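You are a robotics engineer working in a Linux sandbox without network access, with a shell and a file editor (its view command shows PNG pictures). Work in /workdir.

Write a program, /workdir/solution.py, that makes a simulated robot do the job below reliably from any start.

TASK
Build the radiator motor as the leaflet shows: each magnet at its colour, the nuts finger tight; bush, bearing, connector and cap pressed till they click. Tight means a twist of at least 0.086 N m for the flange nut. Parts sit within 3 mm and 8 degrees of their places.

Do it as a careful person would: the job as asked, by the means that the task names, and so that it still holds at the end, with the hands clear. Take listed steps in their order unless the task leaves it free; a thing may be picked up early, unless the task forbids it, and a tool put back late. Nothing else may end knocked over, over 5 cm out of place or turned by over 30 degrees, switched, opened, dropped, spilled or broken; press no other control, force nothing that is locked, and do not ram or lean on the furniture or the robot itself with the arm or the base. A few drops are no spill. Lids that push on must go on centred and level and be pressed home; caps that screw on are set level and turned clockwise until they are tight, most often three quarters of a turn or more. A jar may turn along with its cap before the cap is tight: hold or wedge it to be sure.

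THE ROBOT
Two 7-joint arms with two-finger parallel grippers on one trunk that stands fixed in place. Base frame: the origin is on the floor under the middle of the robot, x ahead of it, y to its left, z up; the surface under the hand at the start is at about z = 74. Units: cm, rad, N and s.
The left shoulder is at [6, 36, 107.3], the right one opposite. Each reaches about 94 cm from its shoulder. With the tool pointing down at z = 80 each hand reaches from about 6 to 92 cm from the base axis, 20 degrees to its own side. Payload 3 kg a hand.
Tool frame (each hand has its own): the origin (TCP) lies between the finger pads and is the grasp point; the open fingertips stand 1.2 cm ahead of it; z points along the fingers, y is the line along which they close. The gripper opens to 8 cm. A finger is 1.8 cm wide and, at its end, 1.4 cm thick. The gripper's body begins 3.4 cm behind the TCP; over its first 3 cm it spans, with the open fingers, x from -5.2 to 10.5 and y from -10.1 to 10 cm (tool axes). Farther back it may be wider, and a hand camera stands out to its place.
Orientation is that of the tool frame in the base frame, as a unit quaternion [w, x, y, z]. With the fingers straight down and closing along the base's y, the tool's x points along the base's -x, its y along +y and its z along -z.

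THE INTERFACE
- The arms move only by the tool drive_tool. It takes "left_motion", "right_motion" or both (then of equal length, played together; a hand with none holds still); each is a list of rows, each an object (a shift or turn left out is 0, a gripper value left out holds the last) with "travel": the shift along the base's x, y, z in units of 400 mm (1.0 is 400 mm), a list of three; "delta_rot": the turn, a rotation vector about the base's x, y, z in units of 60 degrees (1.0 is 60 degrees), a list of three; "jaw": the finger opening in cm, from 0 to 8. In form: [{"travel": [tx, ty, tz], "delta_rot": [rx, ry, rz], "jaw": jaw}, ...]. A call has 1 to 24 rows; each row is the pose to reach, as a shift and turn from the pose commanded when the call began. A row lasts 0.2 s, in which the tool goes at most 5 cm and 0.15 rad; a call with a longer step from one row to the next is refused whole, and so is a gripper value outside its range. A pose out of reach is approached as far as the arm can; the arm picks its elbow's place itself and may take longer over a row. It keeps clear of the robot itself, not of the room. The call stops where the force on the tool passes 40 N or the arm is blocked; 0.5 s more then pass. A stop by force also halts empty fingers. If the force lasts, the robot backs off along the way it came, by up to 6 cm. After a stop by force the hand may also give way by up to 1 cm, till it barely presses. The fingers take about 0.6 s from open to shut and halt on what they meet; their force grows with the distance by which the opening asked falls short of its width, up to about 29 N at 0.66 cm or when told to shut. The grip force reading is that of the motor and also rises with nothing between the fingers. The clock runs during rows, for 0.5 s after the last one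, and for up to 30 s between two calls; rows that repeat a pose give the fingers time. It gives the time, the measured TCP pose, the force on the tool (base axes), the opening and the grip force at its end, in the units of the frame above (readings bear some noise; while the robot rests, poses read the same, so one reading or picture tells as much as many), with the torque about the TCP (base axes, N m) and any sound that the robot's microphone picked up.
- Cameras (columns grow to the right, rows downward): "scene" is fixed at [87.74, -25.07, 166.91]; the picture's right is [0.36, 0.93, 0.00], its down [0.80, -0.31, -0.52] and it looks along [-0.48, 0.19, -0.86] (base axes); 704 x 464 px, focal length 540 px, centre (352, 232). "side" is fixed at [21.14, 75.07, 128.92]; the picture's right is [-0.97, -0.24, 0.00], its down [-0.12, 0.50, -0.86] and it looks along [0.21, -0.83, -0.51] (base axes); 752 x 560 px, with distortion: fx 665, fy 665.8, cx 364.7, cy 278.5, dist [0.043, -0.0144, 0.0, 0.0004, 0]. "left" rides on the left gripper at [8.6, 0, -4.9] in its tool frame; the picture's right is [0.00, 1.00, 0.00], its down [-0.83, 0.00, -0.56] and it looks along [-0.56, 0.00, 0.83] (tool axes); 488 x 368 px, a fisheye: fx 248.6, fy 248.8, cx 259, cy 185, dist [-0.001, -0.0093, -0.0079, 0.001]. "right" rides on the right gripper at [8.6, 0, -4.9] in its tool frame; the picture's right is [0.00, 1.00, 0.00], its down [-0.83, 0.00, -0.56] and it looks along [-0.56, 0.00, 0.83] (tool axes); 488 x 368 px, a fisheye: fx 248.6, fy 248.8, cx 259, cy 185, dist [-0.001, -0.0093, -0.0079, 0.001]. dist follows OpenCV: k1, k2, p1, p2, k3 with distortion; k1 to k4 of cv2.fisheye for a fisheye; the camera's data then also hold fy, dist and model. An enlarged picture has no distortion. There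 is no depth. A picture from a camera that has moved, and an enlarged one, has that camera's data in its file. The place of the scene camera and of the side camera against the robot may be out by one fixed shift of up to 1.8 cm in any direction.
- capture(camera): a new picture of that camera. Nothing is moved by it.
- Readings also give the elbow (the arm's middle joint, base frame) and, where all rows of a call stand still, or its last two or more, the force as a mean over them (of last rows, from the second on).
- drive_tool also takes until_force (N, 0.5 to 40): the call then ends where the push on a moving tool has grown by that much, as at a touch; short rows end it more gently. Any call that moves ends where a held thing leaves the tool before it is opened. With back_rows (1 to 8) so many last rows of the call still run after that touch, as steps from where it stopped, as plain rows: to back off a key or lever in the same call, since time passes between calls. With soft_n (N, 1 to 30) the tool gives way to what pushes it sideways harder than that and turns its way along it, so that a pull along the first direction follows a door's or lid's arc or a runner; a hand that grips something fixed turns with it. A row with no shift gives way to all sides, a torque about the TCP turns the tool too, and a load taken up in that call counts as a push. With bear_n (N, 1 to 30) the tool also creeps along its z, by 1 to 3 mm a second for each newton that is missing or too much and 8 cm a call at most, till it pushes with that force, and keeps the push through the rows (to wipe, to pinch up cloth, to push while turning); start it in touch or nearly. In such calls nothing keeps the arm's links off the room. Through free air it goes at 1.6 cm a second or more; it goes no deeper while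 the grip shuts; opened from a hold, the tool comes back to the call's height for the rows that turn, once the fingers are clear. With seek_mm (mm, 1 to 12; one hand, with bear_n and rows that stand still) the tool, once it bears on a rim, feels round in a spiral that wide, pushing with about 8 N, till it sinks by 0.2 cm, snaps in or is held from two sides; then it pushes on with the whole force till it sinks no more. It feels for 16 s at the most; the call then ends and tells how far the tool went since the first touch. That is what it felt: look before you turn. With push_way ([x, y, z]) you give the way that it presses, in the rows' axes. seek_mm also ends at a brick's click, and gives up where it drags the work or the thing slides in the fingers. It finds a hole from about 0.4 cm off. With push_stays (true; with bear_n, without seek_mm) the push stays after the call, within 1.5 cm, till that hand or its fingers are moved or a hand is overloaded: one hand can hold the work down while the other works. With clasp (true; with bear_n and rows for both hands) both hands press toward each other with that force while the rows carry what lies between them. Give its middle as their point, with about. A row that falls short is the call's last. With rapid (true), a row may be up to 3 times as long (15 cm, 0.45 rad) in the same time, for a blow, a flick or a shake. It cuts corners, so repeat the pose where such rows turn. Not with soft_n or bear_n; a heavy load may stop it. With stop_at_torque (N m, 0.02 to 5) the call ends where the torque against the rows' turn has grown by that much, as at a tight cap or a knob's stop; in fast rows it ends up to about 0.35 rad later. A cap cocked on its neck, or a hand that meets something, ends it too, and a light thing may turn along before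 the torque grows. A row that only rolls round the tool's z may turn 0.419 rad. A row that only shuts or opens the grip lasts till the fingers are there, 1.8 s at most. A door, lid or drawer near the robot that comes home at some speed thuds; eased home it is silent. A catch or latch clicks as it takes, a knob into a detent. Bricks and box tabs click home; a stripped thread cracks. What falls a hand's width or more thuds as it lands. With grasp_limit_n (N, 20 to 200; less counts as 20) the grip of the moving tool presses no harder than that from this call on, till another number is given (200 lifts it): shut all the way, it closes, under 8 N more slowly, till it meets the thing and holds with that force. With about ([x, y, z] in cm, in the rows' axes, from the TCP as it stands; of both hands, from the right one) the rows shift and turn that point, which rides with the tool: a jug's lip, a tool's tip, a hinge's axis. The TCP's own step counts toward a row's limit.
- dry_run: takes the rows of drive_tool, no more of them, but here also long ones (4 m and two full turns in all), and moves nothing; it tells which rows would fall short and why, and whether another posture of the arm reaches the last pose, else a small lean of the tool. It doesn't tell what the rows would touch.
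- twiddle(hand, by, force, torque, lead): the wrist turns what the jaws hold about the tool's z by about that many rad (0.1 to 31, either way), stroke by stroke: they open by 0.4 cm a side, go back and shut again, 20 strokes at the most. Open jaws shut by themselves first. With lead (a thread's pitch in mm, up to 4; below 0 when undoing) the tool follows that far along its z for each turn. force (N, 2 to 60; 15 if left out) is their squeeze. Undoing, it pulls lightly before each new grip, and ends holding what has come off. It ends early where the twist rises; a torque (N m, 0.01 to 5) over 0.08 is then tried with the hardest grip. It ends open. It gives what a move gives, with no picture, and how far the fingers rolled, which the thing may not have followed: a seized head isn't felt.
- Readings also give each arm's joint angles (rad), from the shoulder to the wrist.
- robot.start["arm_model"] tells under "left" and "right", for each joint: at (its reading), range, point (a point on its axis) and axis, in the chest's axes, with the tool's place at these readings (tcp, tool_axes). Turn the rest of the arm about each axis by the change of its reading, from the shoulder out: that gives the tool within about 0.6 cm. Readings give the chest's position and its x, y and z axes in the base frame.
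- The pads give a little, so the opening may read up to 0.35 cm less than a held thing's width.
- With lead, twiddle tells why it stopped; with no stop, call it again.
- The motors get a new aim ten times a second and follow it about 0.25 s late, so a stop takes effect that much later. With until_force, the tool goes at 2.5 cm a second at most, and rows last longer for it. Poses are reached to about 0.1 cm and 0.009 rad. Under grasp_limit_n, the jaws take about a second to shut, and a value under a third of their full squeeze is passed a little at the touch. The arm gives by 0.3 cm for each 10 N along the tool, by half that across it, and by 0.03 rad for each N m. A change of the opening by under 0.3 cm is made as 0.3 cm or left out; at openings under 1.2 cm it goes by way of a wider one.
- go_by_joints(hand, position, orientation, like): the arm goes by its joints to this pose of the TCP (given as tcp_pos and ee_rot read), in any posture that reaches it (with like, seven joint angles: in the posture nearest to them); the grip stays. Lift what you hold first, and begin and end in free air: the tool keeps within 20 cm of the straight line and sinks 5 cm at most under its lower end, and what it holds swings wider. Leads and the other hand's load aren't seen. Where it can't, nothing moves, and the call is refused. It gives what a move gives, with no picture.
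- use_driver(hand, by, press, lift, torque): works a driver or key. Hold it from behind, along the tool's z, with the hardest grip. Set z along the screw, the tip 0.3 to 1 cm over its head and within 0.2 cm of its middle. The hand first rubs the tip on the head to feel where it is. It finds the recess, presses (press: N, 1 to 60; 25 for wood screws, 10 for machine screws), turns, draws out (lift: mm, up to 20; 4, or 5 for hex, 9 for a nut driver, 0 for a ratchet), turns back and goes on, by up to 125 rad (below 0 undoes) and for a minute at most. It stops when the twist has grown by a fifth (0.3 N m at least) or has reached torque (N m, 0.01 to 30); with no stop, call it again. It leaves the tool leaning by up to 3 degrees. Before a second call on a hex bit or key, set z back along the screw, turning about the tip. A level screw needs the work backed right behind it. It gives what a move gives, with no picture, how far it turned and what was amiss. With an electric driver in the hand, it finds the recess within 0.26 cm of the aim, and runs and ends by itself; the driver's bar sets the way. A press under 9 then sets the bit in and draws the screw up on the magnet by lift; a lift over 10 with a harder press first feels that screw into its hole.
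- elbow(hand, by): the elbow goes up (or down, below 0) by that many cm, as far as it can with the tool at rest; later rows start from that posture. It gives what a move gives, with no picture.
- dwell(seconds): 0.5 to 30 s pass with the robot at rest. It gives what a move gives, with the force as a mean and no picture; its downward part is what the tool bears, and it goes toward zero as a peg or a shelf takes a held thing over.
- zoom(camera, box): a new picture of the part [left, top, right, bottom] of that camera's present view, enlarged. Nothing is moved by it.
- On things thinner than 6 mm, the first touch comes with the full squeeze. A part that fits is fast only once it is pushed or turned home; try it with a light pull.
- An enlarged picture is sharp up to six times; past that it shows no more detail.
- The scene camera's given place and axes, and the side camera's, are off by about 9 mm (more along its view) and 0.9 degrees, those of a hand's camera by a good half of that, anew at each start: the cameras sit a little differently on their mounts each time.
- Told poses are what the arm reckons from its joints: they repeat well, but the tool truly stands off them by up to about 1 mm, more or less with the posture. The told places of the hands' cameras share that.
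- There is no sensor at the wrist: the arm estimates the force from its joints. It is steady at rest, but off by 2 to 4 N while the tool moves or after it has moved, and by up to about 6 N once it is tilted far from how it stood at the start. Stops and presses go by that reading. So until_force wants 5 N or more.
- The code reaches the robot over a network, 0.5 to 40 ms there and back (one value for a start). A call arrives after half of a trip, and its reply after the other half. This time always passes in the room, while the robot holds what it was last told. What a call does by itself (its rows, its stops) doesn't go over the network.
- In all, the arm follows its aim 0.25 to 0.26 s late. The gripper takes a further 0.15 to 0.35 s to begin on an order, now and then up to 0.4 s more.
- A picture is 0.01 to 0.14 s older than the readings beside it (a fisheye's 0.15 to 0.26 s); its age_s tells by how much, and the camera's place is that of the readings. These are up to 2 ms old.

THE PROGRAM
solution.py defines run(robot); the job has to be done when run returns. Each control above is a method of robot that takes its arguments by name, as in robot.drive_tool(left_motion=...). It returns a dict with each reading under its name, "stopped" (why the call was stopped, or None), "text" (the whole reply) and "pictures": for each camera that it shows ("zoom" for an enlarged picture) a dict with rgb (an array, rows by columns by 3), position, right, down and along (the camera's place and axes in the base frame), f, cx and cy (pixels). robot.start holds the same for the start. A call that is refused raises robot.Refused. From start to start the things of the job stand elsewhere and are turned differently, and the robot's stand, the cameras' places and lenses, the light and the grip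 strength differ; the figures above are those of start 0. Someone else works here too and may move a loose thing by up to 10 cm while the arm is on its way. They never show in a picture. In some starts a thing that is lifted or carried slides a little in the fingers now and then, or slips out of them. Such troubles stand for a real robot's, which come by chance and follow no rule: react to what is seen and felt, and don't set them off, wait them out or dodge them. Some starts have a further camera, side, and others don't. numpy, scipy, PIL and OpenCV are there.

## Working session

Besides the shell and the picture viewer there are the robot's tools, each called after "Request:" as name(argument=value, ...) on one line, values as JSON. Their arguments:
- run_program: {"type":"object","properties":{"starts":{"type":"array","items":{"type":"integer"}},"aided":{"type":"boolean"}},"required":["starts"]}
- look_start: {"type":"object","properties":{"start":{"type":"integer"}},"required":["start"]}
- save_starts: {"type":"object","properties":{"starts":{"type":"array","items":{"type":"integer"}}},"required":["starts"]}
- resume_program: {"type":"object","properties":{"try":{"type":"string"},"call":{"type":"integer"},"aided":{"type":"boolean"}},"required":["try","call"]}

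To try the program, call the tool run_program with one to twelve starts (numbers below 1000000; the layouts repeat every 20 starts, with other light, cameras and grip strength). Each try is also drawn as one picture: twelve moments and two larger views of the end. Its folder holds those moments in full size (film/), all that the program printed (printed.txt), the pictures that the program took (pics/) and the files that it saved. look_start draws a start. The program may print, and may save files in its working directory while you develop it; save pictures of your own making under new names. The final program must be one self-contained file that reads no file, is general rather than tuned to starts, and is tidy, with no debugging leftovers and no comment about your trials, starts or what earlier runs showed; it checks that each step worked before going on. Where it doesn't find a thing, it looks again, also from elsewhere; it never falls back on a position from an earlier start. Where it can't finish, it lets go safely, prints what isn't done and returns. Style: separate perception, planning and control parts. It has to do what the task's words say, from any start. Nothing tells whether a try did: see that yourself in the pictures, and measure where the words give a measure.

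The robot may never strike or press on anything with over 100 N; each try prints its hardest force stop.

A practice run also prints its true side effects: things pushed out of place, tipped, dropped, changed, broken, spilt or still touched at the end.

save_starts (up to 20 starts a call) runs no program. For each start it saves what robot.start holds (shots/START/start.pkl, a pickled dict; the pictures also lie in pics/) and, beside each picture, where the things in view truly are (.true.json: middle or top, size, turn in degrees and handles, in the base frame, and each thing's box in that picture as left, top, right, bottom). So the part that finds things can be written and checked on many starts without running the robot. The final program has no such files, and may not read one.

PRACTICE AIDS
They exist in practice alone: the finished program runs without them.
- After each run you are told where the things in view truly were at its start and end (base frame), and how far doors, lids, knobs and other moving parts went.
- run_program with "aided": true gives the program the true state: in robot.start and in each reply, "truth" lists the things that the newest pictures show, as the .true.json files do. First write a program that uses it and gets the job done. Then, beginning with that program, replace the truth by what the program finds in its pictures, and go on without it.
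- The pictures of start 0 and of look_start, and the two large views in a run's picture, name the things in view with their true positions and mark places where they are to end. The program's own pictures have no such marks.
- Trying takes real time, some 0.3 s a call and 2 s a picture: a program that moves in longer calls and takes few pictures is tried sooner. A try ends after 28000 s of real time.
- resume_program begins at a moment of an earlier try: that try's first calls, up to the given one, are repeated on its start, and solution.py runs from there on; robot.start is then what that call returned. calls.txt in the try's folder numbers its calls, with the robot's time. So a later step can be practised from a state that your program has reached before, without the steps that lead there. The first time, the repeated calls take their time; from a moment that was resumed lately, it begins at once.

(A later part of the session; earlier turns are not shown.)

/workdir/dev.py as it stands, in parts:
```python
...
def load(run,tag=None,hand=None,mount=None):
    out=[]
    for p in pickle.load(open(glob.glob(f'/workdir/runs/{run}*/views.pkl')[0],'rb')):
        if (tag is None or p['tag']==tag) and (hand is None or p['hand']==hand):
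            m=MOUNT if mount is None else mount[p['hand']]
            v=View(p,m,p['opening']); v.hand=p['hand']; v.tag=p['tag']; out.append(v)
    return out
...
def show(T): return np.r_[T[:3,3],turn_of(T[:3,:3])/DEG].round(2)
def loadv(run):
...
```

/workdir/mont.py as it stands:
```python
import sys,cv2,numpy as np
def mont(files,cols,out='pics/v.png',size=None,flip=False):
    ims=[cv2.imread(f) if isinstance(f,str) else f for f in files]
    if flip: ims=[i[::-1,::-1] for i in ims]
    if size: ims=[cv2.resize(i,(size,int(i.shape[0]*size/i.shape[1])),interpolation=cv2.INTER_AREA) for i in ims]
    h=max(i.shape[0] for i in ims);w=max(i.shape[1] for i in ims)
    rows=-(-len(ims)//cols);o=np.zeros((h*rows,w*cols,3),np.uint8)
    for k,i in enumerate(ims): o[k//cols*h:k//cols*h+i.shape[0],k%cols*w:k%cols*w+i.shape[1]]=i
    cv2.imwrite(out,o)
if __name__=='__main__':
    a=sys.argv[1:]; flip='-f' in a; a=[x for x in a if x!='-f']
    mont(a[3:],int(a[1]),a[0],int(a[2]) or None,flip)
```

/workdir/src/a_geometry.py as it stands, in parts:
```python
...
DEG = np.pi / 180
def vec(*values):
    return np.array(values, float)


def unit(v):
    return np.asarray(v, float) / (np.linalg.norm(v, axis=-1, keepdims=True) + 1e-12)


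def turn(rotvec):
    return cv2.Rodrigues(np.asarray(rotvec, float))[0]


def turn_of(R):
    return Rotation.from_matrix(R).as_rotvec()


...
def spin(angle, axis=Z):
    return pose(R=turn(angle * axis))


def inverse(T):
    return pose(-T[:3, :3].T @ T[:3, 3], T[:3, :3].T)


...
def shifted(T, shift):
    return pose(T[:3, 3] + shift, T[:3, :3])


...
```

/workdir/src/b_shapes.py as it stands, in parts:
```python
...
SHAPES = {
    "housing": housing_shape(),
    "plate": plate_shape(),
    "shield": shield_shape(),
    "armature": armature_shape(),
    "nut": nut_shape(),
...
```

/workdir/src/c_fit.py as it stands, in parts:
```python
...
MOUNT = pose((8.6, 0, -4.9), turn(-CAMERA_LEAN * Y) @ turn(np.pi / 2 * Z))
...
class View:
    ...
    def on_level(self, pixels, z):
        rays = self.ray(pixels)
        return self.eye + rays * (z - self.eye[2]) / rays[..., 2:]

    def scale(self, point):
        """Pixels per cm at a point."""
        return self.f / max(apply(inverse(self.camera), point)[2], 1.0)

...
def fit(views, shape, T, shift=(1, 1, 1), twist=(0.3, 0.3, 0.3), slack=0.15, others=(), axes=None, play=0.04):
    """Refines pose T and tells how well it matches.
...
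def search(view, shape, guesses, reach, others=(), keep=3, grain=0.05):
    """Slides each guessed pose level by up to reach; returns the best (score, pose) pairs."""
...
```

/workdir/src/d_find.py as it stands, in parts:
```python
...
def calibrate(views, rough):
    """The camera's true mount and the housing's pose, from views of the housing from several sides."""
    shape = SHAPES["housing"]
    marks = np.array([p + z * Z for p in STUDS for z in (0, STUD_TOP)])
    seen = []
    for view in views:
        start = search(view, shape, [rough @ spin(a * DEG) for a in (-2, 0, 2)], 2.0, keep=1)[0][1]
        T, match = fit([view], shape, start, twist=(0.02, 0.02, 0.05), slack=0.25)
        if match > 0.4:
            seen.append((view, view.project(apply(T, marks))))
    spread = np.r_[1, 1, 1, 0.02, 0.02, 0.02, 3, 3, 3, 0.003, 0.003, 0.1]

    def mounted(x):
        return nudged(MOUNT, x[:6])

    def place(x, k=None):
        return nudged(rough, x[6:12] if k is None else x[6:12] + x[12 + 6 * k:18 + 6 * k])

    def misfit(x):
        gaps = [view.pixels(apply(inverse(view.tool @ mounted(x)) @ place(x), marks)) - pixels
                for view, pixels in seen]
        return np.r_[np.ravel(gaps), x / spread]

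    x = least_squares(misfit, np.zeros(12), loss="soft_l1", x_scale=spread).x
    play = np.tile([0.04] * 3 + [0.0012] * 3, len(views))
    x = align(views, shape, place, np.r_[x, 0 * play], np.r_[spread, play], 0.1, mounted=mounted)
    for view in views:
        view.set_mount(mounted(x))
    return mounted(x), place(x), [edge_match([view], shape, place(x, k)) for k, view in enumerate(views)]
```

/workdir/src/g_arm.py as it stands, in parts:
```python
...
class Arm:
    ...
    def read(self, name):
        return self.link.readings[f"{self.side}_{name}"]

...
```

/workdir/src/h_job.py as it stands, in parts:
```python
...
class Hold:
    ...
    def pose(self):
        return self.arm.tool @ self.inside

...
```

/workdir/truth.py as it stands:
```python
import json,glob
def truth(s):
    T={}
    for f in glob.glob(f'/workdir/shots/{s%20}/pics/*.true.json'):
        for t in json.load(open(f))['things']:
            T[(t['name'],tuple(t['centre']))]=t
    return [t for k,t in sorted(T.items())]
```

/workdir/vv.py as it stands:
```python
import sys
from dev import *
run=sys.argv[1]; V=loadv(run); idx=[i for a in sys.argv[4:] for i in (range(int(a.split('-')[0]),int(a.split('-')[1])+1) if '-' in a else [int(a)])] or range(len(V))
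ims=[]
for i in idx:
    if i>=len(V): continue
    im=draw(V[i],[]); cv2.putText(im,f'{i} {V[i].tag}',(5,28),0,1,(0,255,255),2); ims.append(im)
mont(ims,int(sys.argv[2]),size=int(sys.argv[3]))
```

```bash
cd /workdir && for r in 21 23 24; do echo == $r; grep -E "^#|stopped|fell short|short by|_tcp_pos|joint angles|elbow" runs/016_start$r/replies.txt | awk '/^#/{c=$0; n=0} {print}' > /tmp/r$r.txt; grep -n -E "short|blocked" /tmp/r$r.txt | cut -c1-260 | head -8; done; sed -n '/^#75 /,/^#82 /p' /tmp/r21.txt | grep -v "^left" | cut -c1-330
```

```text
== 21
245:left hand out of reach, approached as far as the arm can: row 4 (row 4: joint 4 at its end (1 is at the shoulder); short by 0.6 cm and 0.0 rad)
261:left hand out of reach, approached as far as the arm can: row 3 (row 3: joint 4 at its end (1 is at the shoulder); short by 2.0 cm and 0.0 rad)
343:right hand out of reach, approached as far as the arm can: row 10 (row 10: the arm would meet the other arm; short by 0.4 cm and 0.0 rad)
351:right hand out of reach, approached as far as the arm can: row 1 (row 1: joint 4 at its end (1 is at the shoulder); short by 0.7 cm and 0.0 rad)
487:stopped in row 12 (right hand): the arm was blocked; the commanded pose is now the measured one
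== 23
245:left hand out of reach, approached as far as the arm can: row 2 (row 2: joint 4 at its end (1 is at the shoulder); short by 0.6 cm and 0.0 rad)
253:left hand out of reach, approached as far as the arm can: row 4 (row 4: joint 4 at its end (1 is at the shoulder); short by 0.9 cm and 0.0 rad)
463:right hand out of reach, approached as far as the arm can: row 10 (row 10: the arm would meet the other arm; short by 2.6 cm and 0.052 rad)
471:right hand out of reach, approached as far as the arm can: row 1 (row 1: the arm would meet the other arm; short by 1.0 cm and 0.017 rad)
479:stopped in row 9 (right hand): the arm was blocked (forearm on something outside); the commanded pose is now the measured one
== 24
245:left hand out of reach, approached as far as the arm can: row 3 (row 3: joint 4 at its end (1 is at the shoulder); short by 1.4 cm and 0.0 rad)
261:left hand out of reach, approached as far as the arm can: row 2 (row 2: joint 4 at its end (1 is at the shoulder); short by 1.1 cm and 0.0 rad)
309:left hand out of reach, approached as far as the arm can: row 2 (row 2: joint 4 at its end (1 is at the shoulder); short by 0.8 cm and 0.0 rad)
317:left hand out of reach, approached as far as the arm can: row 2 (row 2: joint 4 at its end (1 is at the shoulder); short by 0.8 cm and 0.0 rad)
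359:right hand out of reach, approached as far as the arm can: row 2 (row 2: joint 4 at its end (1 is at the shoulder); short by 0.8 cm and 0.0 rad)
367:right hand out of reach, approached as far as the arm can: row 2 (row 2: joint 4 at its end (1 is at the shoulder); short by 1.0 cm and 0.0 rad)
375:right hand out of reach, approached as far as the arm can: row 9 (row 9: the arm would meet the other arm; short by 1.3 cm and 0.122 rad)
383:right hand out of reach, approached as far as the arm can: row 3 (row 3: the arm would meet the other arm; short by 0.3 cm and 0.035 rad)
#75 zoom {'camera': 'right', 'box': [208.77490146451825, 156.92037322309272, 301.2670149494572, 249.41248670803168]}
#76 drive_tool {'right_motion': (12, [-22.45, 1.05, 6.67], 4.0)}
right_tcp_pos: [32.41, -37.17, 86.95]
right_joint angles: [-0.986, -1.025, 1.382, 3.032, 1.318, 1.051, -0.565]
right_elbow: [-1.69, -9.68, 125.01]
right hand out of reach, approached as far as the arm can: row 10 (row 10: the arm would meet the other arm; short by 0.4 cm and 0.0 rad)
#77 drive_tool {'right_motion': (2, [-1.87, 0.12, 0.06], None), 'until_force': 10}
right_tcp_pos: [32.18, -37.17, 87.03]
right_joint angles: [-1.005, -1.176, 1.433, 3.032, 1.388, 1.197, -0.592]
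right_elbow: [-2.51, -7.4, 120.51]
right hand out of reach, approached as far as the arm can: row 1 (row 1: joint 4 at its end (1 is at the shoulder); short by 0.7 cm and 0.0 rad)
#78 drive_tool {'right_motion': (12, [36.98, 7.2, 1.98], 4.0)}
right_tcp_pos: [69.16, -29.88, 89.02]
right_joint angles: [-2.061, -0.974, 1.953, 1.813, 1.023, 1.122, -1.236]
right_elbow: [25.91, -15.01, 122.51]
#79 zoom {'camera': 'right', 'box': [137.97316196808265, 0.0, 368.4357299122484, 207.58248802207657]}
#80 drive_tool {'right_motion': (8, [-3.22, -3.09, -3.89], None)}
right_tcp_pos: [66.01, -33.03, 85.1]
right_joint angles: [-2.056, -0.972, 1.986, 1.948, 1.086, 1.028, -1.342]
right_elbow: [25.71, -14.82, 122.39]
#81 zoom {'camera': 'right', 'box': [136.6205918889031, 60.29574502826901, 375.44320532931346, 299.1183584686794]}
#82 drive_tool {'right_motion': (12, [-9.02, 8.82, 1.89], 4.0)}
```

```bash
cd /workdir && python3 - <<'E'
from truth import truth
import numpy as np
for s in range(20):
    T=truth(s)
    near=[(t['name'][:12],np.round(t['centre'][:2]).astype(int).tolist()) for t in T if max(t['size'])<16 and (np.hypot(t['centre'][0]-6,abs(t['centre'][1])-36)<27 or t['centre'][0]>68)]
    print(s,near)
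E
```

```text
0 [('nylon spacer', [31, -32])]
1 [('blue field m', [26, 21]), ('nylon spacer', [26, -36])]
2 []
3 [('blue field m', [27, 24])]
4 [('blue field m', [28, 25]), ('carbon brush', [28, -27]), ('flange nut', [26, -20]), ('red field ma', [31, 36])]
5 []
6 [('carbon brush', [74, -41]), ('shaft bearin', [33, -34])]
7 [('carbon brush', [30, -25]), ('red field ma', [27, 22]), ('red field ma', [31, 45])]
8 [('blue field m', [26, 29]), ('carbon brush', [26, -22]), ('carbon brush', [27, -38]), ('shaft bearin', [68, -25])]
9 [('nylon spacer', [79, -28])]
10 []
11 [('bronze bush', [32, -33]), ('carbon brush', [27, -22]), ('carbon brush', [74, -24]), ('red field ma', [27, 31])]
12 [('bronze bush', [79, -26]), ('carbon brush', [32, -39])]
13 []
14 []
15 []
16 [('nylon spacer', [28, -28]), ('shaft bearin', [28, -23])]
17 [('carbon brush', [72, -34])]
18 []
19 [('flange nut', [32, -31])]
```

```bash
cd /workdir && python3 - <<'E'
import re,numpy as np
np.set_printoptions(suppress=True,linewidth=200,precision=2)
for run in ('016_start20','016_start25'):
  txt=open(f'runs/{run}/replies.txt').read().split('\n#')
  for side in ('right',):
    out=[]
    for c in txt:
        if f"'{side}_motion'" in c.split('\n')[0] and 'drive_tool' in c.split('\n')[0]:
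            g=lambda n: eval(re.search(side+'_'+n+r': (\[.*\])',c).group(1))
            out.append((g('tcp_pos'),g('joint angles'),g('elbow')))
    for p,q,e in out[::3]: print(np.array(p).round(0),np.array(q),np.array(e).round(0))
    print()
E
sed -n '/^#113 /,/^#118 /p' /tmp/r21.txt | grep -v "^left" | cut -c1-330 | tail -12; tail -22 /tmp/r23.txt | grep -v "^left" | cut -c1-250;  tail -8 /tmp/r21.txt | cut -c1-250
```

```text
[ 42. -42. 104.] [-0.08 -0.53 -0.09  2.68 -0.05  1.   -0.13] [ -3. -36. 139.]
[51.  0. 91.] [0.5  0.3  0.17 2.11 0.06 0.74 1.41] [ 20. -27. 135.]
[ 42. -41. 104.] [-0.37 -0.54  0.21  2.68  0.14  0.99 -0.3 ] [ -2. -31. 138.]
[ 73. -20. 100.] [ 0.02  0.97  0.42  0.78 -0.2   1.88  0.33] [ 36. -32. 119.]
[ 42. -42. 104.] [-0.5  -0.56  0.33  2.67  0.2   1.01 -0.33] [ -2. -29. 138.]
[ 62. -32.  87.] [-0.5   0.41  0.56  2.18 -0.35  0.65  0.26] [ 25. -41. 134.]
[ 32. -32.  87.] [-0.82 -1.33  1.5   3.03  1.47  1.34 -1.46] [ -9.  -8. 115.]
[ 64. -29.  80.] [-1.84 -1.44  1.79  1.97  1.53  1.32 -1.05] [ 22.  -8. 110.]
[ 34. -17.  87.] [-0.68 -1.33  1.56  2.78  1.47  1.35 -1.06] [-13. -10. 115.]
[ 39. -18.  80.] [-0.97 -1.31  1.79  2.64  1.64  1.24 -1.9 ] [ -5.  -6. 114.]
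[36.  4. 87.] [-0.81 -1.34  1.64  2.28  1.43  1.38 -1.02] [ -9.  -8. 114.]

[ 42. -42. 104.] [-0.08 -0.54 -0.08  2.68 -0.05  0.99 -0.13] [ -3. -36. 139.]
[50. -0. 91.] [0.48 0.28 0.18 2.14 0.06 0.74 1.4 ] [ 20. -27. 135.]
[ 42. -41. 104.] [-0.36 -0.55  0.21  2.68  0.13  1.   -0.29] [ -2. -31. 138.]
[ 72. -20. 102.] [ 0.03  0.97  0.41  0.72 -0.2   1.94  0.33] [ 36. -32. 119.]
[ 42. -42. 104.] [-0.5  -0.56  0.33  2.68  0.2   1.01 -0.33] [ -2. -29. 138.]
[ 53. -49.  87.] [-0.82  0.21  0.52  2.44 -0.21  0.52  0.52] [ 18. -43. 137.]
[ 49. -42.  79.] [-0.78  0.38  0.54  2.55 -0.64  0.32 -0.76] [ 22. -46. 134.]
[ 62. -41.  87.] [-0.92  0.52  0.83  2.15 -0.6   0.72  0.62] [ 23. -48. 132.]
[ 32. -26.  87.] [-2.03  0.55  2.08  3.03 -0.92  0.61  0.55] [  7. -51. 136.]
[ 32. -19.  79.] [-0.21  0.17  0.55  2.91 -0.88  0.12  0.45] [ 19. -34. 137.]
[ 40. -11.  87.] [ 0.03  0.04  0.61  2.66 -0.06  0.46  1.33] [ 14. -31. 139.]

right_tcp_pos: [32.62, 2.86, 86.79]
right_joint angles: [-1.763, -0.161, 2.749, 2.496, 0.12, 0.504, 0.553]
right_elbow: [11.5, -24.32, 137.31]
right hand out of reach, approached as far as the arm can: row 10 (row 10: the arm would meet the other arm; short by 2.6 cm and 0.052 rad)
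#107 drive_tool {'right_motion': (4, [-0.34, 3.9, 0.07], None), 'until_force': 10}
right_tcp_pos: [32.64, 2.82, 86.79]
right_joint angles: [-1.763, -0.159, 2.749, 2.498, 0.12, 0.503, 0.552]
right_elbow: [11.5, -24.32, 137.31]
right hand out of reach, approached as far as the arm can: row 1 (row 1: the arm would meet the other arm; short by 1.0 cm and 0.017 rad)
#108 drive_tool {'right_motion': (15, [9.28, -44.77, 17.14], None)}
right_tcp_pos: [36.97, -18.82, 94.96]
right_joint angles: [-1.929, 0.522, 2.36, 2.81, -0.518, 0.791, 0.703]
right_elbow: [7.71, -48.11, 137.6]
stopped in row 9 (right hand): the arm was blocked (forearm on something outside); the commanded pose is now the measured one
#110 drive_tool {'right_motion': (17, [9.28, -39.71, 23.82], None)}
left_tcp_pos: [41.94, 42.02, 103.77]
left_joint angles: [-1.44, -1.23, 1.065, 2.595, 0.972, 1.522, -0.977]
left_elbow: [9.39, 6.79, 121.59]
right_tcp_pos: [37.53, -23.33, 95.95]
right_joint angles: [-1.998, 0.653, 2.297, 2.829, -0.63, 0.887, 0.656]
right_elbow: [5.51, -52.1, 135.7]
stopped in row 12 (right hand): the arm was blocked; the commanded pose is now the measured one
```

```bash
cd /workdir && python3 mont.py pics/v.png 2 700 shots/1/pics/000_scene.png shots/7/pics/000_scene.png shots/9/pics/000_scene.png start0/pics/000_side.png
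```

```text
(no output)
```

View /workdir/pics/v.png

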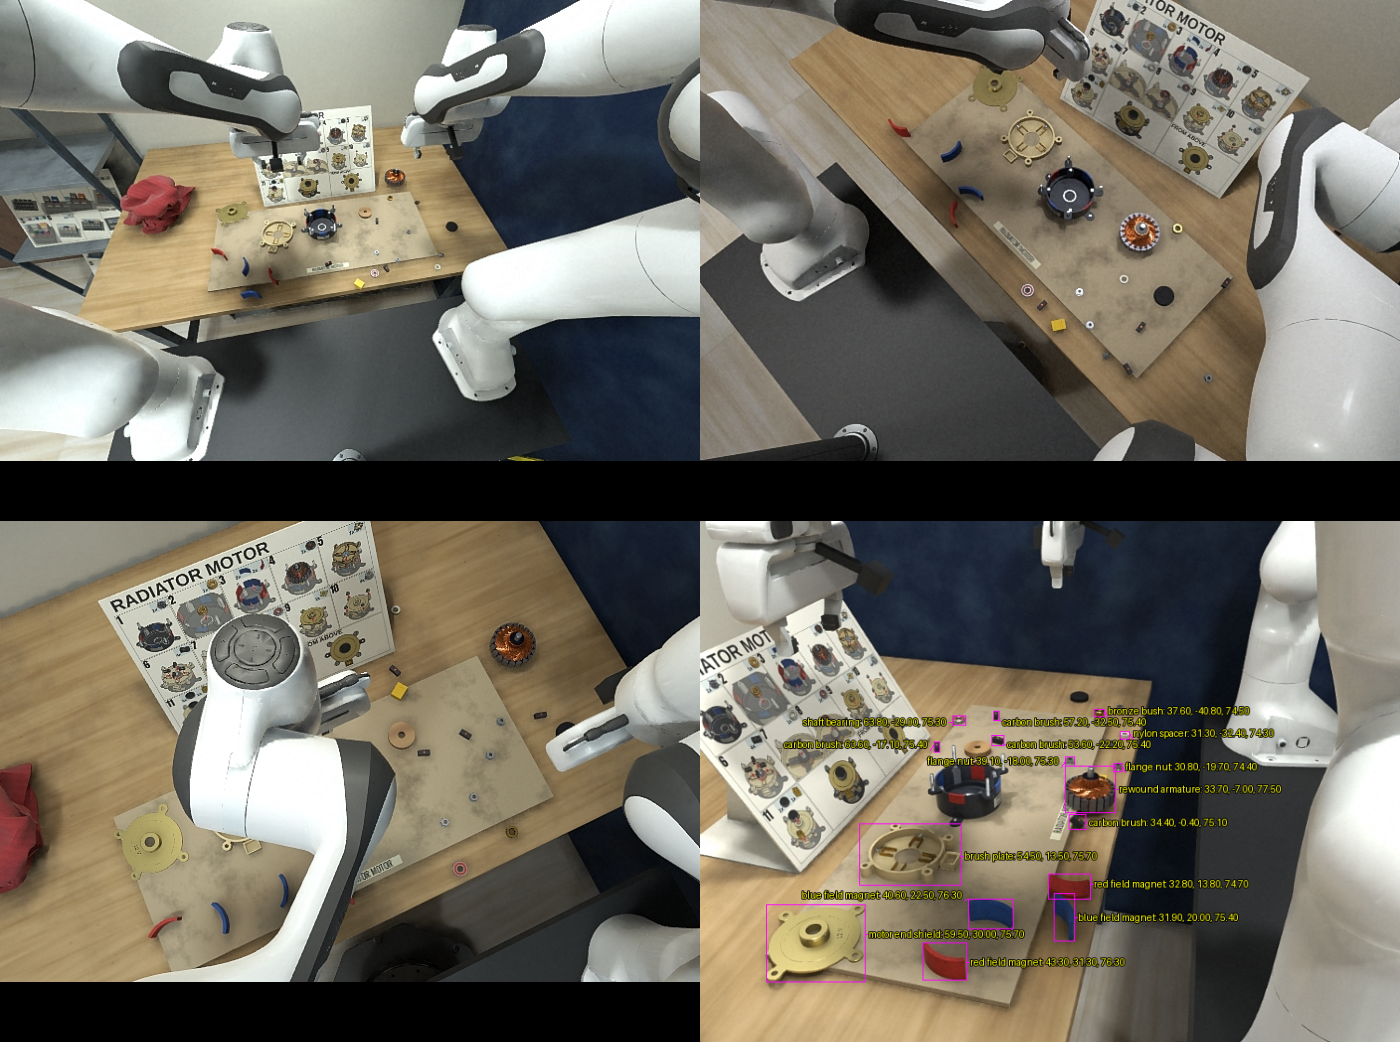

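```bash
cd /workdir && python3 - <<'E'
import pickle,numpy as np,glob
for s in range(20):
    st=pickle.load(open(f'shots/{s}/start.pkl','rb'))
    print(s,{k:np.round(p['position']).tolist() for k,p in st['pictures'].items() if k in('scene','side')},np.round(st['left_tcp_pos']),np.round(st['right_tcp_pos']),np.round(st['right_elbow']), np.round(st['left_joint angles'][2],2),np.round(st['right_joint angles'][2],2))
for s in range(20,30):
    H=pickle.load(open(f'runs/016_start{s}/cal.pkl','rb'))[3]; print(s,H[:3,3].round(1))
E
python3 mont.py pics/v.png 4 420 $(for i in 1 2 3 4 5 6 8 10 11 12 13 14; do echo shots/$i/pics/000_scene.png; done)
```

```text
0 {'scene': [88.0, -25.0, 167.0], 'side': [21.0, 75.0, 129.0]} [ 65.  13. 106.] [ 46. -41. 102.] [  2. -35. 140.] 0.08 0.04
1 {'scene': [-7.0, -2.0, 148.0], 'side': [31.0, 74.0, 128.0]} [ 48.   6. 104.] [ 48. -35. 102.] [  3. -36. 140.] 0.1 0.02
2 {'scene': [94.0, -5.0, 162.0], 'side': [9.0, 70.0, 128.0]} [ 66.  16. 106.] [ 58. -31. 109.] [ 11. -35. 140.] 0.1 0.04
3 {'scene': [6.0, 1.0, 173.0], 'side': [11.0, 76.0, 126.0]} [ 63.  14. 106.] [ 56. -39. 111.] [  8. -36. 140.] 0.07 0.0
4 {'scene': [84.0, -40.0, 160.0], 'side': [34.0, 85.0, 125.0]} [ 65.  11. 110.] [ 49. -39. 107.] [  3. -36. 140.] 0.08 0.02
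5 {'scene': [95.0, -44.0, 159.0], 'side': [28.0, 89.0, 107.0]} [ 59.   3. 103.] [ 43. -37. 108.] [ -4. -36. 138.] 0.09 0.01
6 {'scene': [-7.0, -0.0, 148.0], 'side': [26.0, 79.0, 112.0]} [ 53.  -3. 109.] [ 48. -41. 104.] [  3. -36. 140.] 0.1 0.02
7 {'scene': [15.0, -18.0, 177.0], 'side': [5.0, 88.0, 107.0]} [ 52.  22. 104.] [ 62. -26. 107.] [ 16. -34. 138.] 0.11 0.08
8 {'scene': [4.0, 5.0, 178.0], 'side': [87.0, 71.0, 129.0]} [ 59.  13. 108.] [ 40. -37. 105.] [ -6. -36. 138.] 0.09 -0.0
9 {'scene': [34.0, 2.0, 183.0], 'side': [21.0, 78.0, 118.0]} [ 54.   1. 110.] [ 39. -34. 111.] [ -9. -36. 136.] 0.13 0.02
10 {'scene': [13.0, -2.0, 184.0], 'side': [8.0, 92.0, 113.0]} [ 50.  13. 108.] [ 54. -24. 107.] [  9. -35. 140.] 0.09 0.1
11 {'scene': [44.0, 55.0, 162.0], 'side': [14.0, -20.0, 177.0]} [ 60.   4. 101.] [ 48. -43. 101.] [  5. -36. 140.] 0.09 0.01
12 {'scene': [23.0, 4.0, 183.0], 'side': [25.0, 85.0, 114.0]} [ 66.  17. 101.] [ 51. -37. 105.] [  5. -36. 140.] 0.11 0.02
13 {'scene': [9.0, -15.0, 177.0], 'side': [12.0, 78.0, 112.0]} [ 55.   9. 110.] [ 47. -29. 110.] [  1. -36. 140.] 0.62 0.08
14 {'scene': [22.0, -1.0, 178.0], 'side': [19.0, 81.0, 109.0]} [ 67.  11. 107.] [ 47. -36. 110.] [ -0. -36. 139.] 0.07 -0.02
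15 {'scene': [24.0, 7.0, 181.0], 'side': [27.0, 94.0, 119.0]} [ 60.  30. 107.] [ 54. -29. 107.] [  8. -35. 140.] 0.04 0.08
16 {'scene': [85.0, 52.0, 141.0], 'side': [9.0, 76.0, 111.0]} [ 48.   4. 102.] [ 49. -43. 102.] [  6. -36. 140.] 0.15 0.01
17 {'scene': [-7.0, 0.0, 148.0], 'side': [7.0, 80.0, 108.0]} [ 57.   1. 102.] [ 45. -37. 100.] [  2. -35. 140.] 0.12 0.04
18 {'scene': [20.0, -2.0, 181.0], 'side': [26.0, 82.0, 106.0]} [ 62.  11. 110.] [ 38. -35. 101.] [ -7. -35. 137.] 0.08 0.08
19 {'scene': [8.0, -16.0, 180.0], 'side': [17.0, 78.0, 117.0]} [ 63.  -4. 101.] [ 40. -54. 101.] [  2. -33. 140.] 0.06 0.03
20 [52.  -2.  74.8]
21 [47.1 -2.  75.1]
22 [52.2 -1.9 75. ]
23 [47.2  3.  74.9]
24 [47.   3.1 75. ]
25 [52.1 -2.  75. ]
26 [ 52. -12.  75.]
27 [47.1  8.  75. ]
28 [47.1  3.1 75. ]
29 [52.1 -2.1 74.9]
```

View /workdir/pics/v.png

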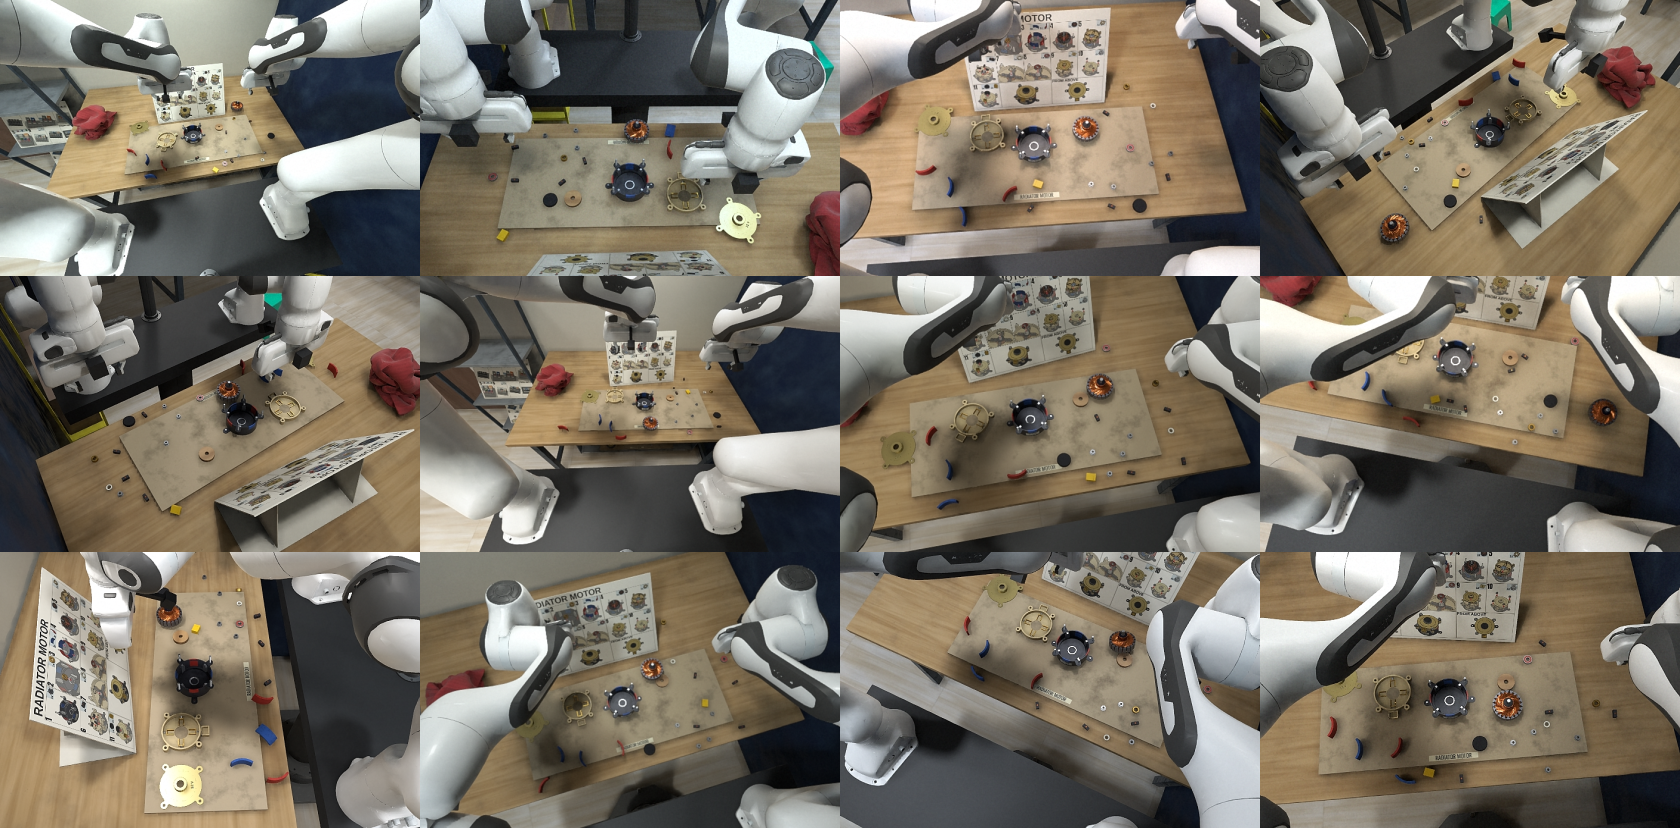

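```bash
cd /workdir && python3 - <<'E'
import pickle,numpy as np,cv2
from mont import mont
ims=[]
for s,Hy in ((1,-2),(6,-12),(17,None),(5,-2)):
    p=pickle.load(open(f'shots/{s}/start.pkl','rb'))['pictures']['scene']
    im=np.clip(p['rgb'][...,::-1].astype(float)**0.75*4.2,0,255).astype(np.uint8).copy()
    R=np.array([p['right'],p['down'],p['along']])
    def pr(P):
        l=R@(np.array(P)-p['position']); return (int(l[0]/l[2]*p['f']+p['cx']),int(l[1]/l[2]*p['f']+p['cy']))
    for y,c in ((-60,(0,255,0)),(-70,(0,255,255)),(-80,(0,0,255))):
        for x in range(-20,140,3): cv2.circle(im,pr((x,y,0)),1,c,-1)
    ims.append(im)
mont(ims,2)
E
```

```text
(no output)
```

View /workdir/pics/v.png

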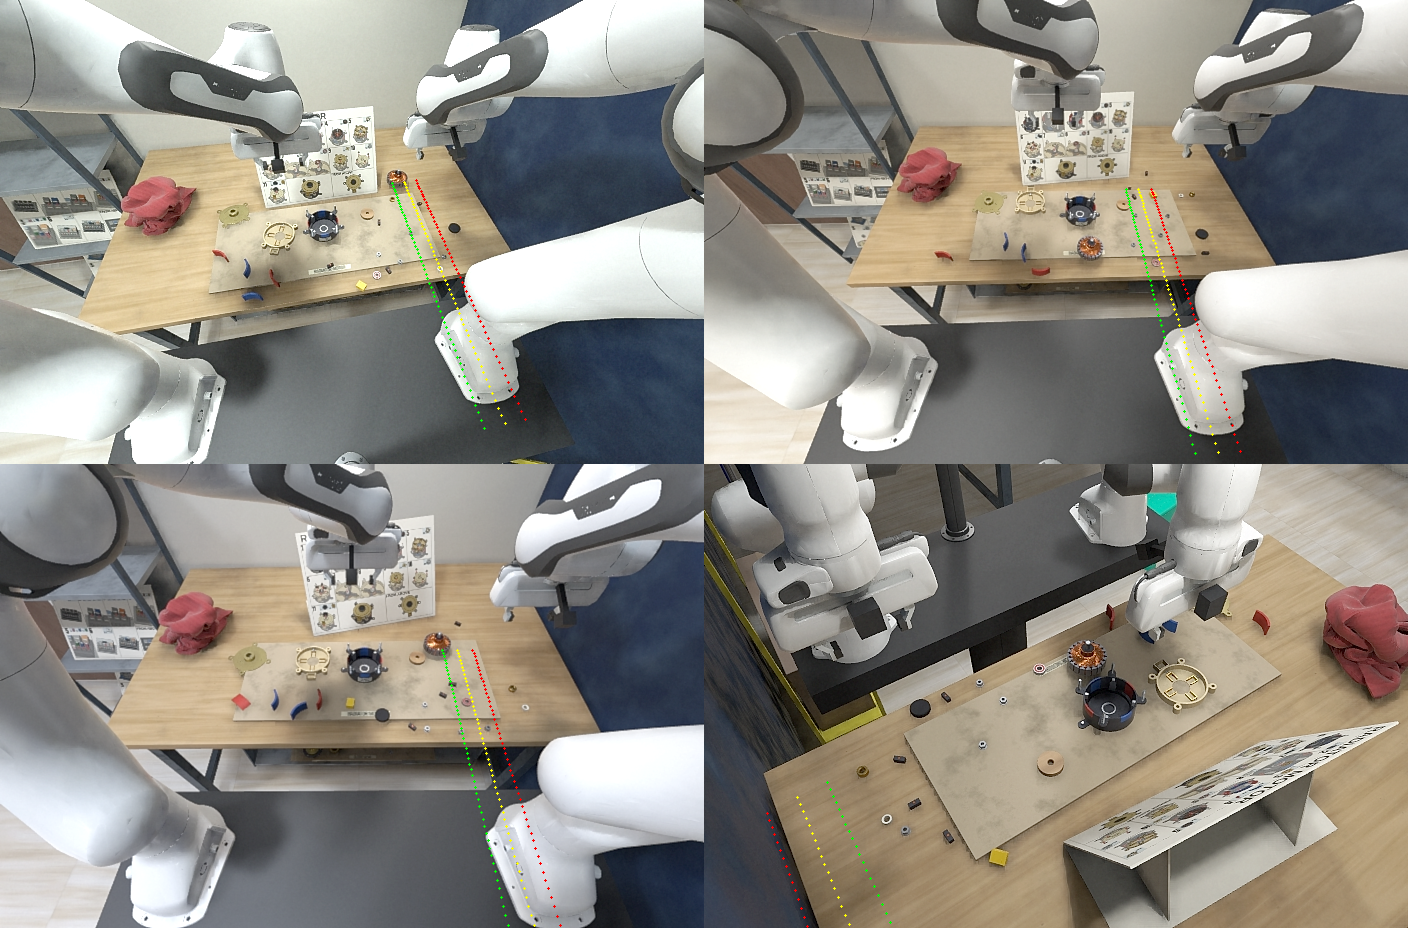

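```bash
cd /workdir && sed -n 1,34p runs/012_start0/replies.txt | grep -v "^right" | cut -c1-220; cat runs/012_start0/printed.txt | head -8 | cut -c1-200
```

```text
#1 capture {'camera': 'left'}
taken
#2 capture {'camera': 'right'}
taken
#3 drive_tool {'left_motion': (11, [-2.96, 19.93, 1.27], 5.0)}
t: 99.3
left_tcp_pos: [49.2, 22.33, 87.03]
left_ee_rot: [-0.002, 0.001, 1.0, 0.0]
left_force: [-0.4, -0.1, -0.4]
left_moment: [0.08, -0.01, -0.07]
left_opening: 5.04
left_grasp_force: 0.0
left_joint angles: [-0.026, 0.106, 0.323, 2.555, -0.07, 0.489, 0.354]
left_elbow: [17.18, 33.7, 137.9]
left joints allow a turn about the tool's z of: [4.712, -1.745]
chest position: [-0.0, -0.01, 107.3]
chest axes: [[1.0, 0.0001, 0.0], [-0.0001, 1.0, 0.0], [0.0, 0.0, 1.0]]
#4 zoom {'camera': 'left', 'box': [177.54440032334466, 0.0, 340.99635616694525, 112.7365200364006]}
2.27 times; it has an f, cx and cy of its own
#5 dry_run {'left_motion': (3, [-8.53, -0.19, -8.56], None)}
left hand would fall short: row 3 (row 3: joint 7 at its end (1 is at the shoulder); short by 0.4 cm and 0.454 rad; another posture of the arm reaches the last pose)
#6 dry_run {'left_motion': (2, [-8.52, -0.21, -10.0], None)}
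every row is in reach
#7 dry_run {'left_motion': (3, [-7.97, 1.28, -10.0], None)}
every row is in reach
#8 drive_tool {'left_motion': (18, [-8.55, -0.21, -6.5], 6.28)}
[4 v0] top [ 40.7   22.28  75.05   0.32  -0.36 -90.3 ] 0.82
[7 v0] stand up 1.7933856833733226 0.0 2.0901901196205053 [41.24 23.79 77.09] [-60.3  -0.    0. ]
[9 v1] two [ 40.57  22.23  75.05  -1.11  -0.38 -91.08] 0.78
[15 v1] at grasp True [-0.02  0.04  0.  ] [-0.5  0.2 -0.4] [-91.08   0.03   0.  ]
[16 v1] shut 5.43 29.5 [-0.3  0.3 -0.3]
[18 v2] held [ 0.17 -0.02 -0.02 -0.61 -2.84 -0.88] [ 0.07  0.01 -0.02] 0.64
[24 v4] top [ 41.31  23.9   75.04   0.22  -0.03 -59.75] 0.82
[28 v5] two [ 41.35  23.84  75.18  -0.48  -0.28 -60.43] 0.52
```

```bash
cd /workdir && python3 vv.py 016_start28 6 300 0-17
```

```text
(no output)
```

View /workdir/pics/v.png

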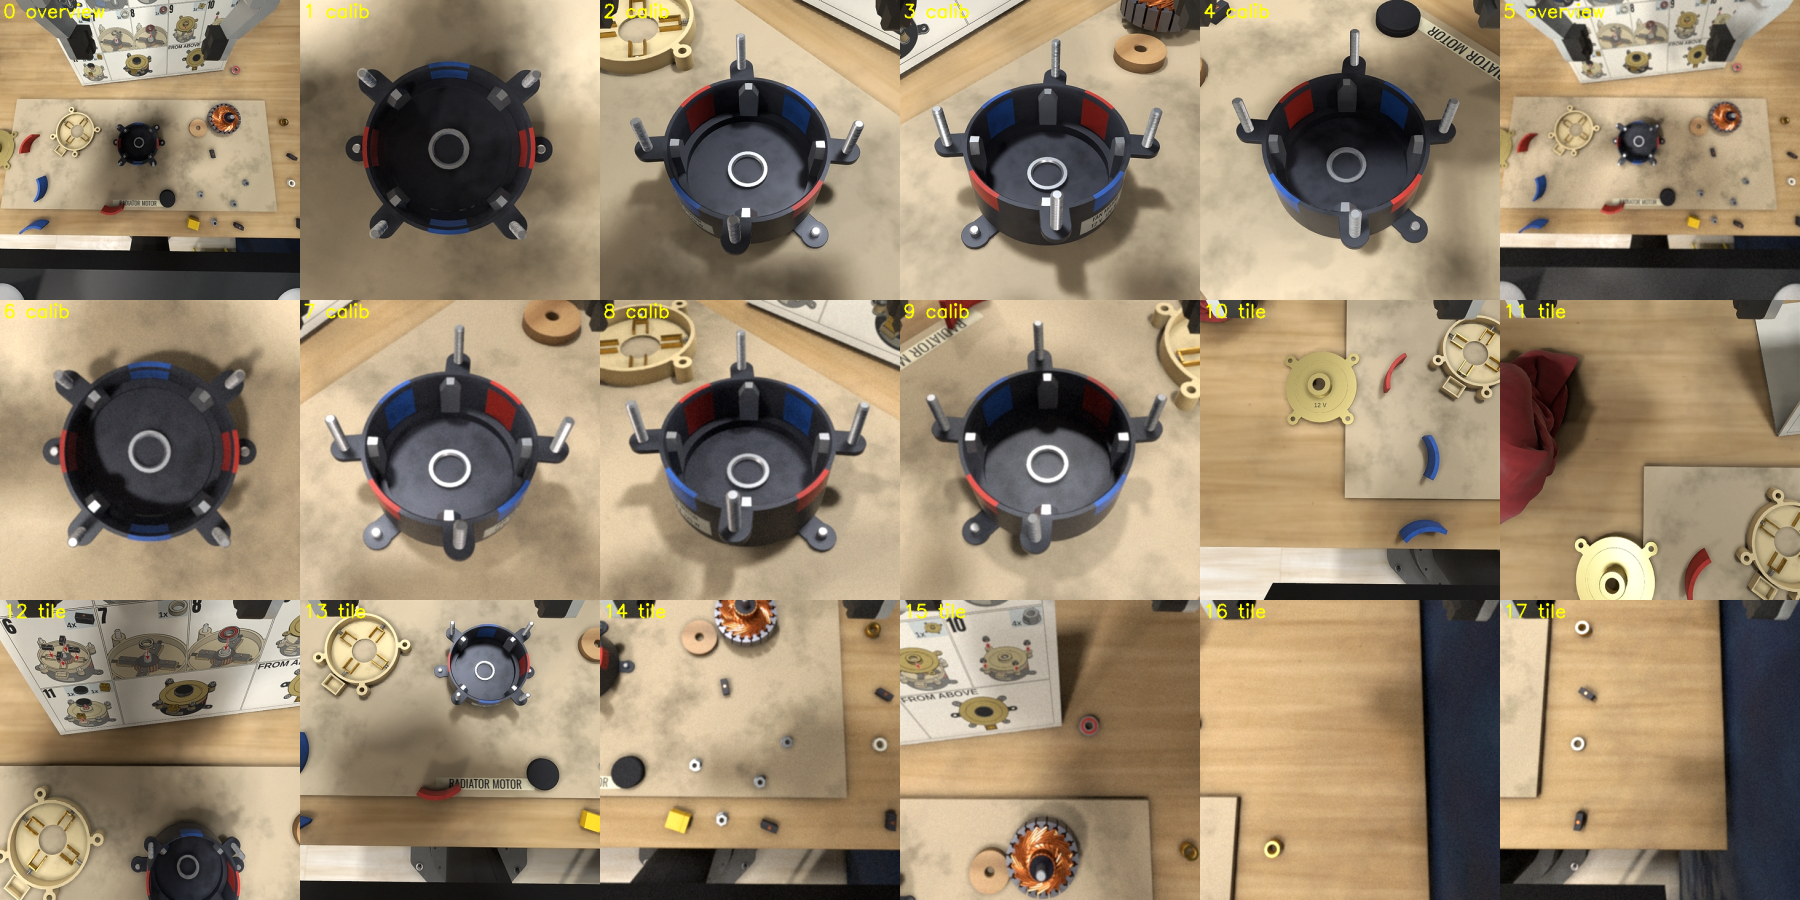

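```bash
cd /workdir && cat > t1.py <<'E'
from dev import *
V=loadv('016_start28')
v=V[0]; g=v.rgb.mean(2); r=int(4*v.scale(vec(50,0,78)))
d=cv2.blur(g,(2*r,2*r))/cv2.blur(g,(5*r,5*r)); P=v.on_level(np.stack(np.meshgrid(np.arange(488),np.arange(488)),-1),77)
d[(abs(P[...,0]-50)>8)|(abs(P[...,1])>13)]=9; c=P.reshape(-1,3)[d.argmin()]
rough=search(v,SHAPES['housing'],[pose((c[0],c[1],74.9),turn(a*DEG*Z)) for a in range(-12,13,3)],2.5,keep=1,grain=.1)[0][1]
print(show(rough))
S=SHAPES['housing']
for view in V[1:5]:
    sc,start = search(view, S, [rough @ spin(a * DEG) for a in (-2, 0, 2)], 2.0, keep=1)[0]
    T, match = fit([view], S, start, twist=(0.02, 0.02, 0.05), slack=0.25)
    print(sc,show(start),show(T),match)
m,T,ms=calibrate(V[1:5],rough); print(show(inverse(MOUNT)@m),m[:3,3]-MOUNT[:3,3],show(T),ms)
for s in range(20,30):
    ml,mr,b,H=pickle.load(open(f'runs/016_start{s}/cal.pkl','rb'))
    print(s,[np.r_[m[:3,3]-MOUNT[:3,3],turn_of(m[:3,:3]@MOUNT[:3,:3].T)/DEG].round(2) for m in (ml,mr)],b)
E
python3 t1.py
```

```text
[47.23  3.05 74.9   0.    0.    0.  ]
0.14674635231494904 [47.28  2.75 74.9   0.    0.    0.  ] [47.24  2.94 73.84 -0.13 -0.58 -0.3 ] 0.30424198557968496
0.13966195285320282 [47.37  2.84 74.9   0.    0.   -2.  ] [47.39  3.39 74.05  1.78  0.66 -2.13] 0.2811808691943221
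0.13570770621299744 [46.91  3.09 74.9   0.    0.    2.  ] [47.67  2.57 74.01 -1.68 -3.29  1.01] 0.30952729254086087
0.13407020270824432 [46.44  2.77 74.9   0.    0.    0.  ] [46.64  2.75 74.49  0.68 -0.91  2.21] 0.24785547316443257
[-0.34  0.54 -0.35  1.28  0.89 -0.82] [-0.245 -0.341 -0.594] [47.24  3.05 74.89 -0.05 -0.07  0.82] [0.2330691356654756, 0.21174123365711364, 0.22152049384835534, 0.20824156382165898]
20 [array([-0.22, -0.19,  0.59,  0.68,  0.22,  0.22]), array([-0.23, -0.39,  0.56, -0.1 ,  0.54, -0.2 ])] [-0.145  0.021 -0.088]
21 [array([ 0.25, -0.22, -0.19,  0.56, -0.44, -0.13]), array([-0.46,  0.2 , -0.12, -0.41,  0.41,  0.2 ])] [-0.019 -0.069  0.289]
22 [array([ 0.7 , -0.18,  0.21, -0.29,  0.17,  0.26]), array([-0.2 , -0.28, -0.34, -0.23,  0.26,  0.14])] [0.14  0.024 0.139]
23 [array([ 1.  ,  0.11, -0.51, -0.23,  0.29,  0.14]), array([-0.59, -0.23,  0.21,  0.28,  0.26, -0.48])] [ 0.195 -0.046  0.139]
24 [array([-0.33,  0.07,  0.03,  0.38,  0.31,  0.21]), array([-0.28, -0.03,  0.02,  0.15,  0.61,  0.31])] [-0.159  0.143  0.092]
25 [array([-0.3 ,  0.34,  0.27,  0.39,  0.35, -0.26]), array([-0.43, -0.01,  0.18, -0.12,  0.52,  0.42])] [0.109 0.023 0.181]
26 [array([-0.48,  0.5 ,  0.27, -0.42,  0.41, -0.12]), array([-0.7 , -0.13, -0.02, -0.09,  0.62, -0.38])] [-0.139  0.046  0.136]
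27 [array([ 0.56, -0.03, -1.09, -0.11,  0.1 ,  0.03]), array([ 0.76, -0.21, -0.41,  0.72,  0.12, -0.23])] [-0.037  0.033  0.078]
28 [array([-0.25, -0.34, -0.59, -0.27,  1.28, -1.18]), array([ 0.24, -0.08, -0.44, -0.01,  0.16, -0.15])] [-0.185  0.062  0.099]
29 [array([ 0.18, -0.16, -0.27,  0.14, -0.37,  0.22]), array([ 0.21,  0.22, -0.56, -0.14,  0.29, -0.33])] [ 0.012 -0.095  0.138]
```

```bash
cd /workdir && python3 - <<'E'
import re
s=open('src/d_find.py').read()
s=s.replace('''        start = search(view, shape, [rough @ spin(a * DEG) for a in (-2, 0, 2)], 2.0, keep=1)[0][1]
        T, match = fit([view], shape, start, twist=(0.02, 0.02, 0.05), slack=0.25)
        if match > 0.4:''','''        sight = unit(rough[:3, 3] - view.eye)
        guesses = [shifted(rough @ spin(a * DEG), d * sight) for a in (-2.5, 0, 2.5) for d in np.arange(-2.1, 2.2, 0.7)]
        T, match = max((fit([view], shape, start, twist=(0.02, 0.02, 0.05), slack=0.25)
                        for _, start in search(view, shape, guesses, 2.5)), key=lambda pair: pair[1])
        if match > 0.45:''')
open('src/d_find.py','w').write(s)
E
python3 t1.py | sed -n 6p; python3 - <<'E'
from dev import *
for s in range(20,30):
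    V=loadv(f'016_start{s}'); seen={}
    for i,v in enumerate(V):
        for t in v.truth or []:
            seen.setdefault(t['name'],[]).append(tuple(np.round(t['centre'],1)))
    print(s,len(V),{k[:10]:len(set(p)) for k,p in seen.items()})
print(V[20].truth[0])
E
cat runs/016_start22/*.txt | grep -i -E "moved|someone|slip" | head
```

```text
[-0.23 -0.47 -1.62 -0.6   0.22 -0.43] [ 1.3   -0.227 -1.077] [47.05  2.97 74.83 -0.04  0.1  -0.04] [0.6905495870898463, 0.7594343638188832, 0.7365620389953436, 0.7287960470899212]
20 48 {'red field ': 2, 'blue field': 2, 'rewound ar': 1, 'brush plat': 1, 'carbon bru': 4, 'nylon spac': 1, 'motor end ': 1, 'bronze bus': 1, 'shaft bear': 1, 'flange nut': 2}
21 48 {'red field ': 2, 'blue field': 2, 'rewound ar': 1, 'brush plat': 1, 'carbon bru': 4, 'nylon spac': 1, 'motor end ': 1, 'bronze bus': 1, 'shaft bear': 1, 'flange nut': 2}
22 50 {'red field ': 2, 'blue field': 2, 'rewound ar': 1, 'brush plat': 1, 'carbon bru': 4, 'nylon spac': 1, 'motor end ': 1, 'bronze bus': 1, 'shaft bear': 1, 'flange nut': 2}
23 47 {'red field ': 2, 'blue field': 2, 'rewound ar': 1, 'brush plat': 1, 'carbon bru': 4, 'nylon spac': 1, 'motor end ': 1, 'bronze bus': 1, 'shaft bear': 1, 'flange nut': 2}
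24 32 {'red field ': 2, 'blue field': 2, 'rewound ar': 1, 'brush plat': 1, 'carbon bru': 4, 'nylon spac': 1, 'motor end ': 1, 'bronze bus': 1, 'shaft bear': 1, 'flange nut': 2}
25 47 {'red field ': 2, 'blue field': 2, 'rewound ar': 1, 'brush plat': 1, 'carbon bru': 4, 'nylon spac': 1, 'motor end ': 1, 'bronze bus': 1, 'shaft bear': 1, 'flange nut': 2}
26 46 {'red field ': 2, 'blue field': 2, 'rewound ar': 1, 'brush plat': 1, 'carbon bru': 4, 'nylon spac': 1, 'motor end ': 1, 'bronze bus': 1, 'shaft bear': 1, 'flange nut': 2}
27 16 {'red field ': 2, 'blue field': 2, 'rewound ar': 1, 'brush plat': 1, 'carbon bru': 4, 'nylon spac': 1, 'motor end ': 1, 'bronze bus': 1, 'shaft bear': 1, 'flange nut': 2}
28 41 {'red field ': 2, 'blue field': 2, 'rewound ar': 1, 'brush plat': 1, 'carbon bru': 4, 'nylon spac': 1, 'motor end ': 1, 'bronze bus': 1, 'shaft bear': 1, 'flange nut': 2}
29 47 {'red field ': 2, 'blue field': 2, 'rewound ar': 1, 'brush plat': 1, 'carbon bru': 4, 'motor end ': 1, 'bronze bus': 1, 'shaft bear': 1, 'flange nut': 3, 'nylon spac': 1}
{'name': 'red field magnet', 'centre': [43.3, 31.5, 76.3], 'size': [1.3, 5.5, 2.9], 'yaw': 9.0, 'tilt': 0, 'foot_top_z': [74.9, 77.8]}
```

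```bash
cd /workdir && python3 vv.py 016_start26 8 230 18-49
```

```text
(no output)
```

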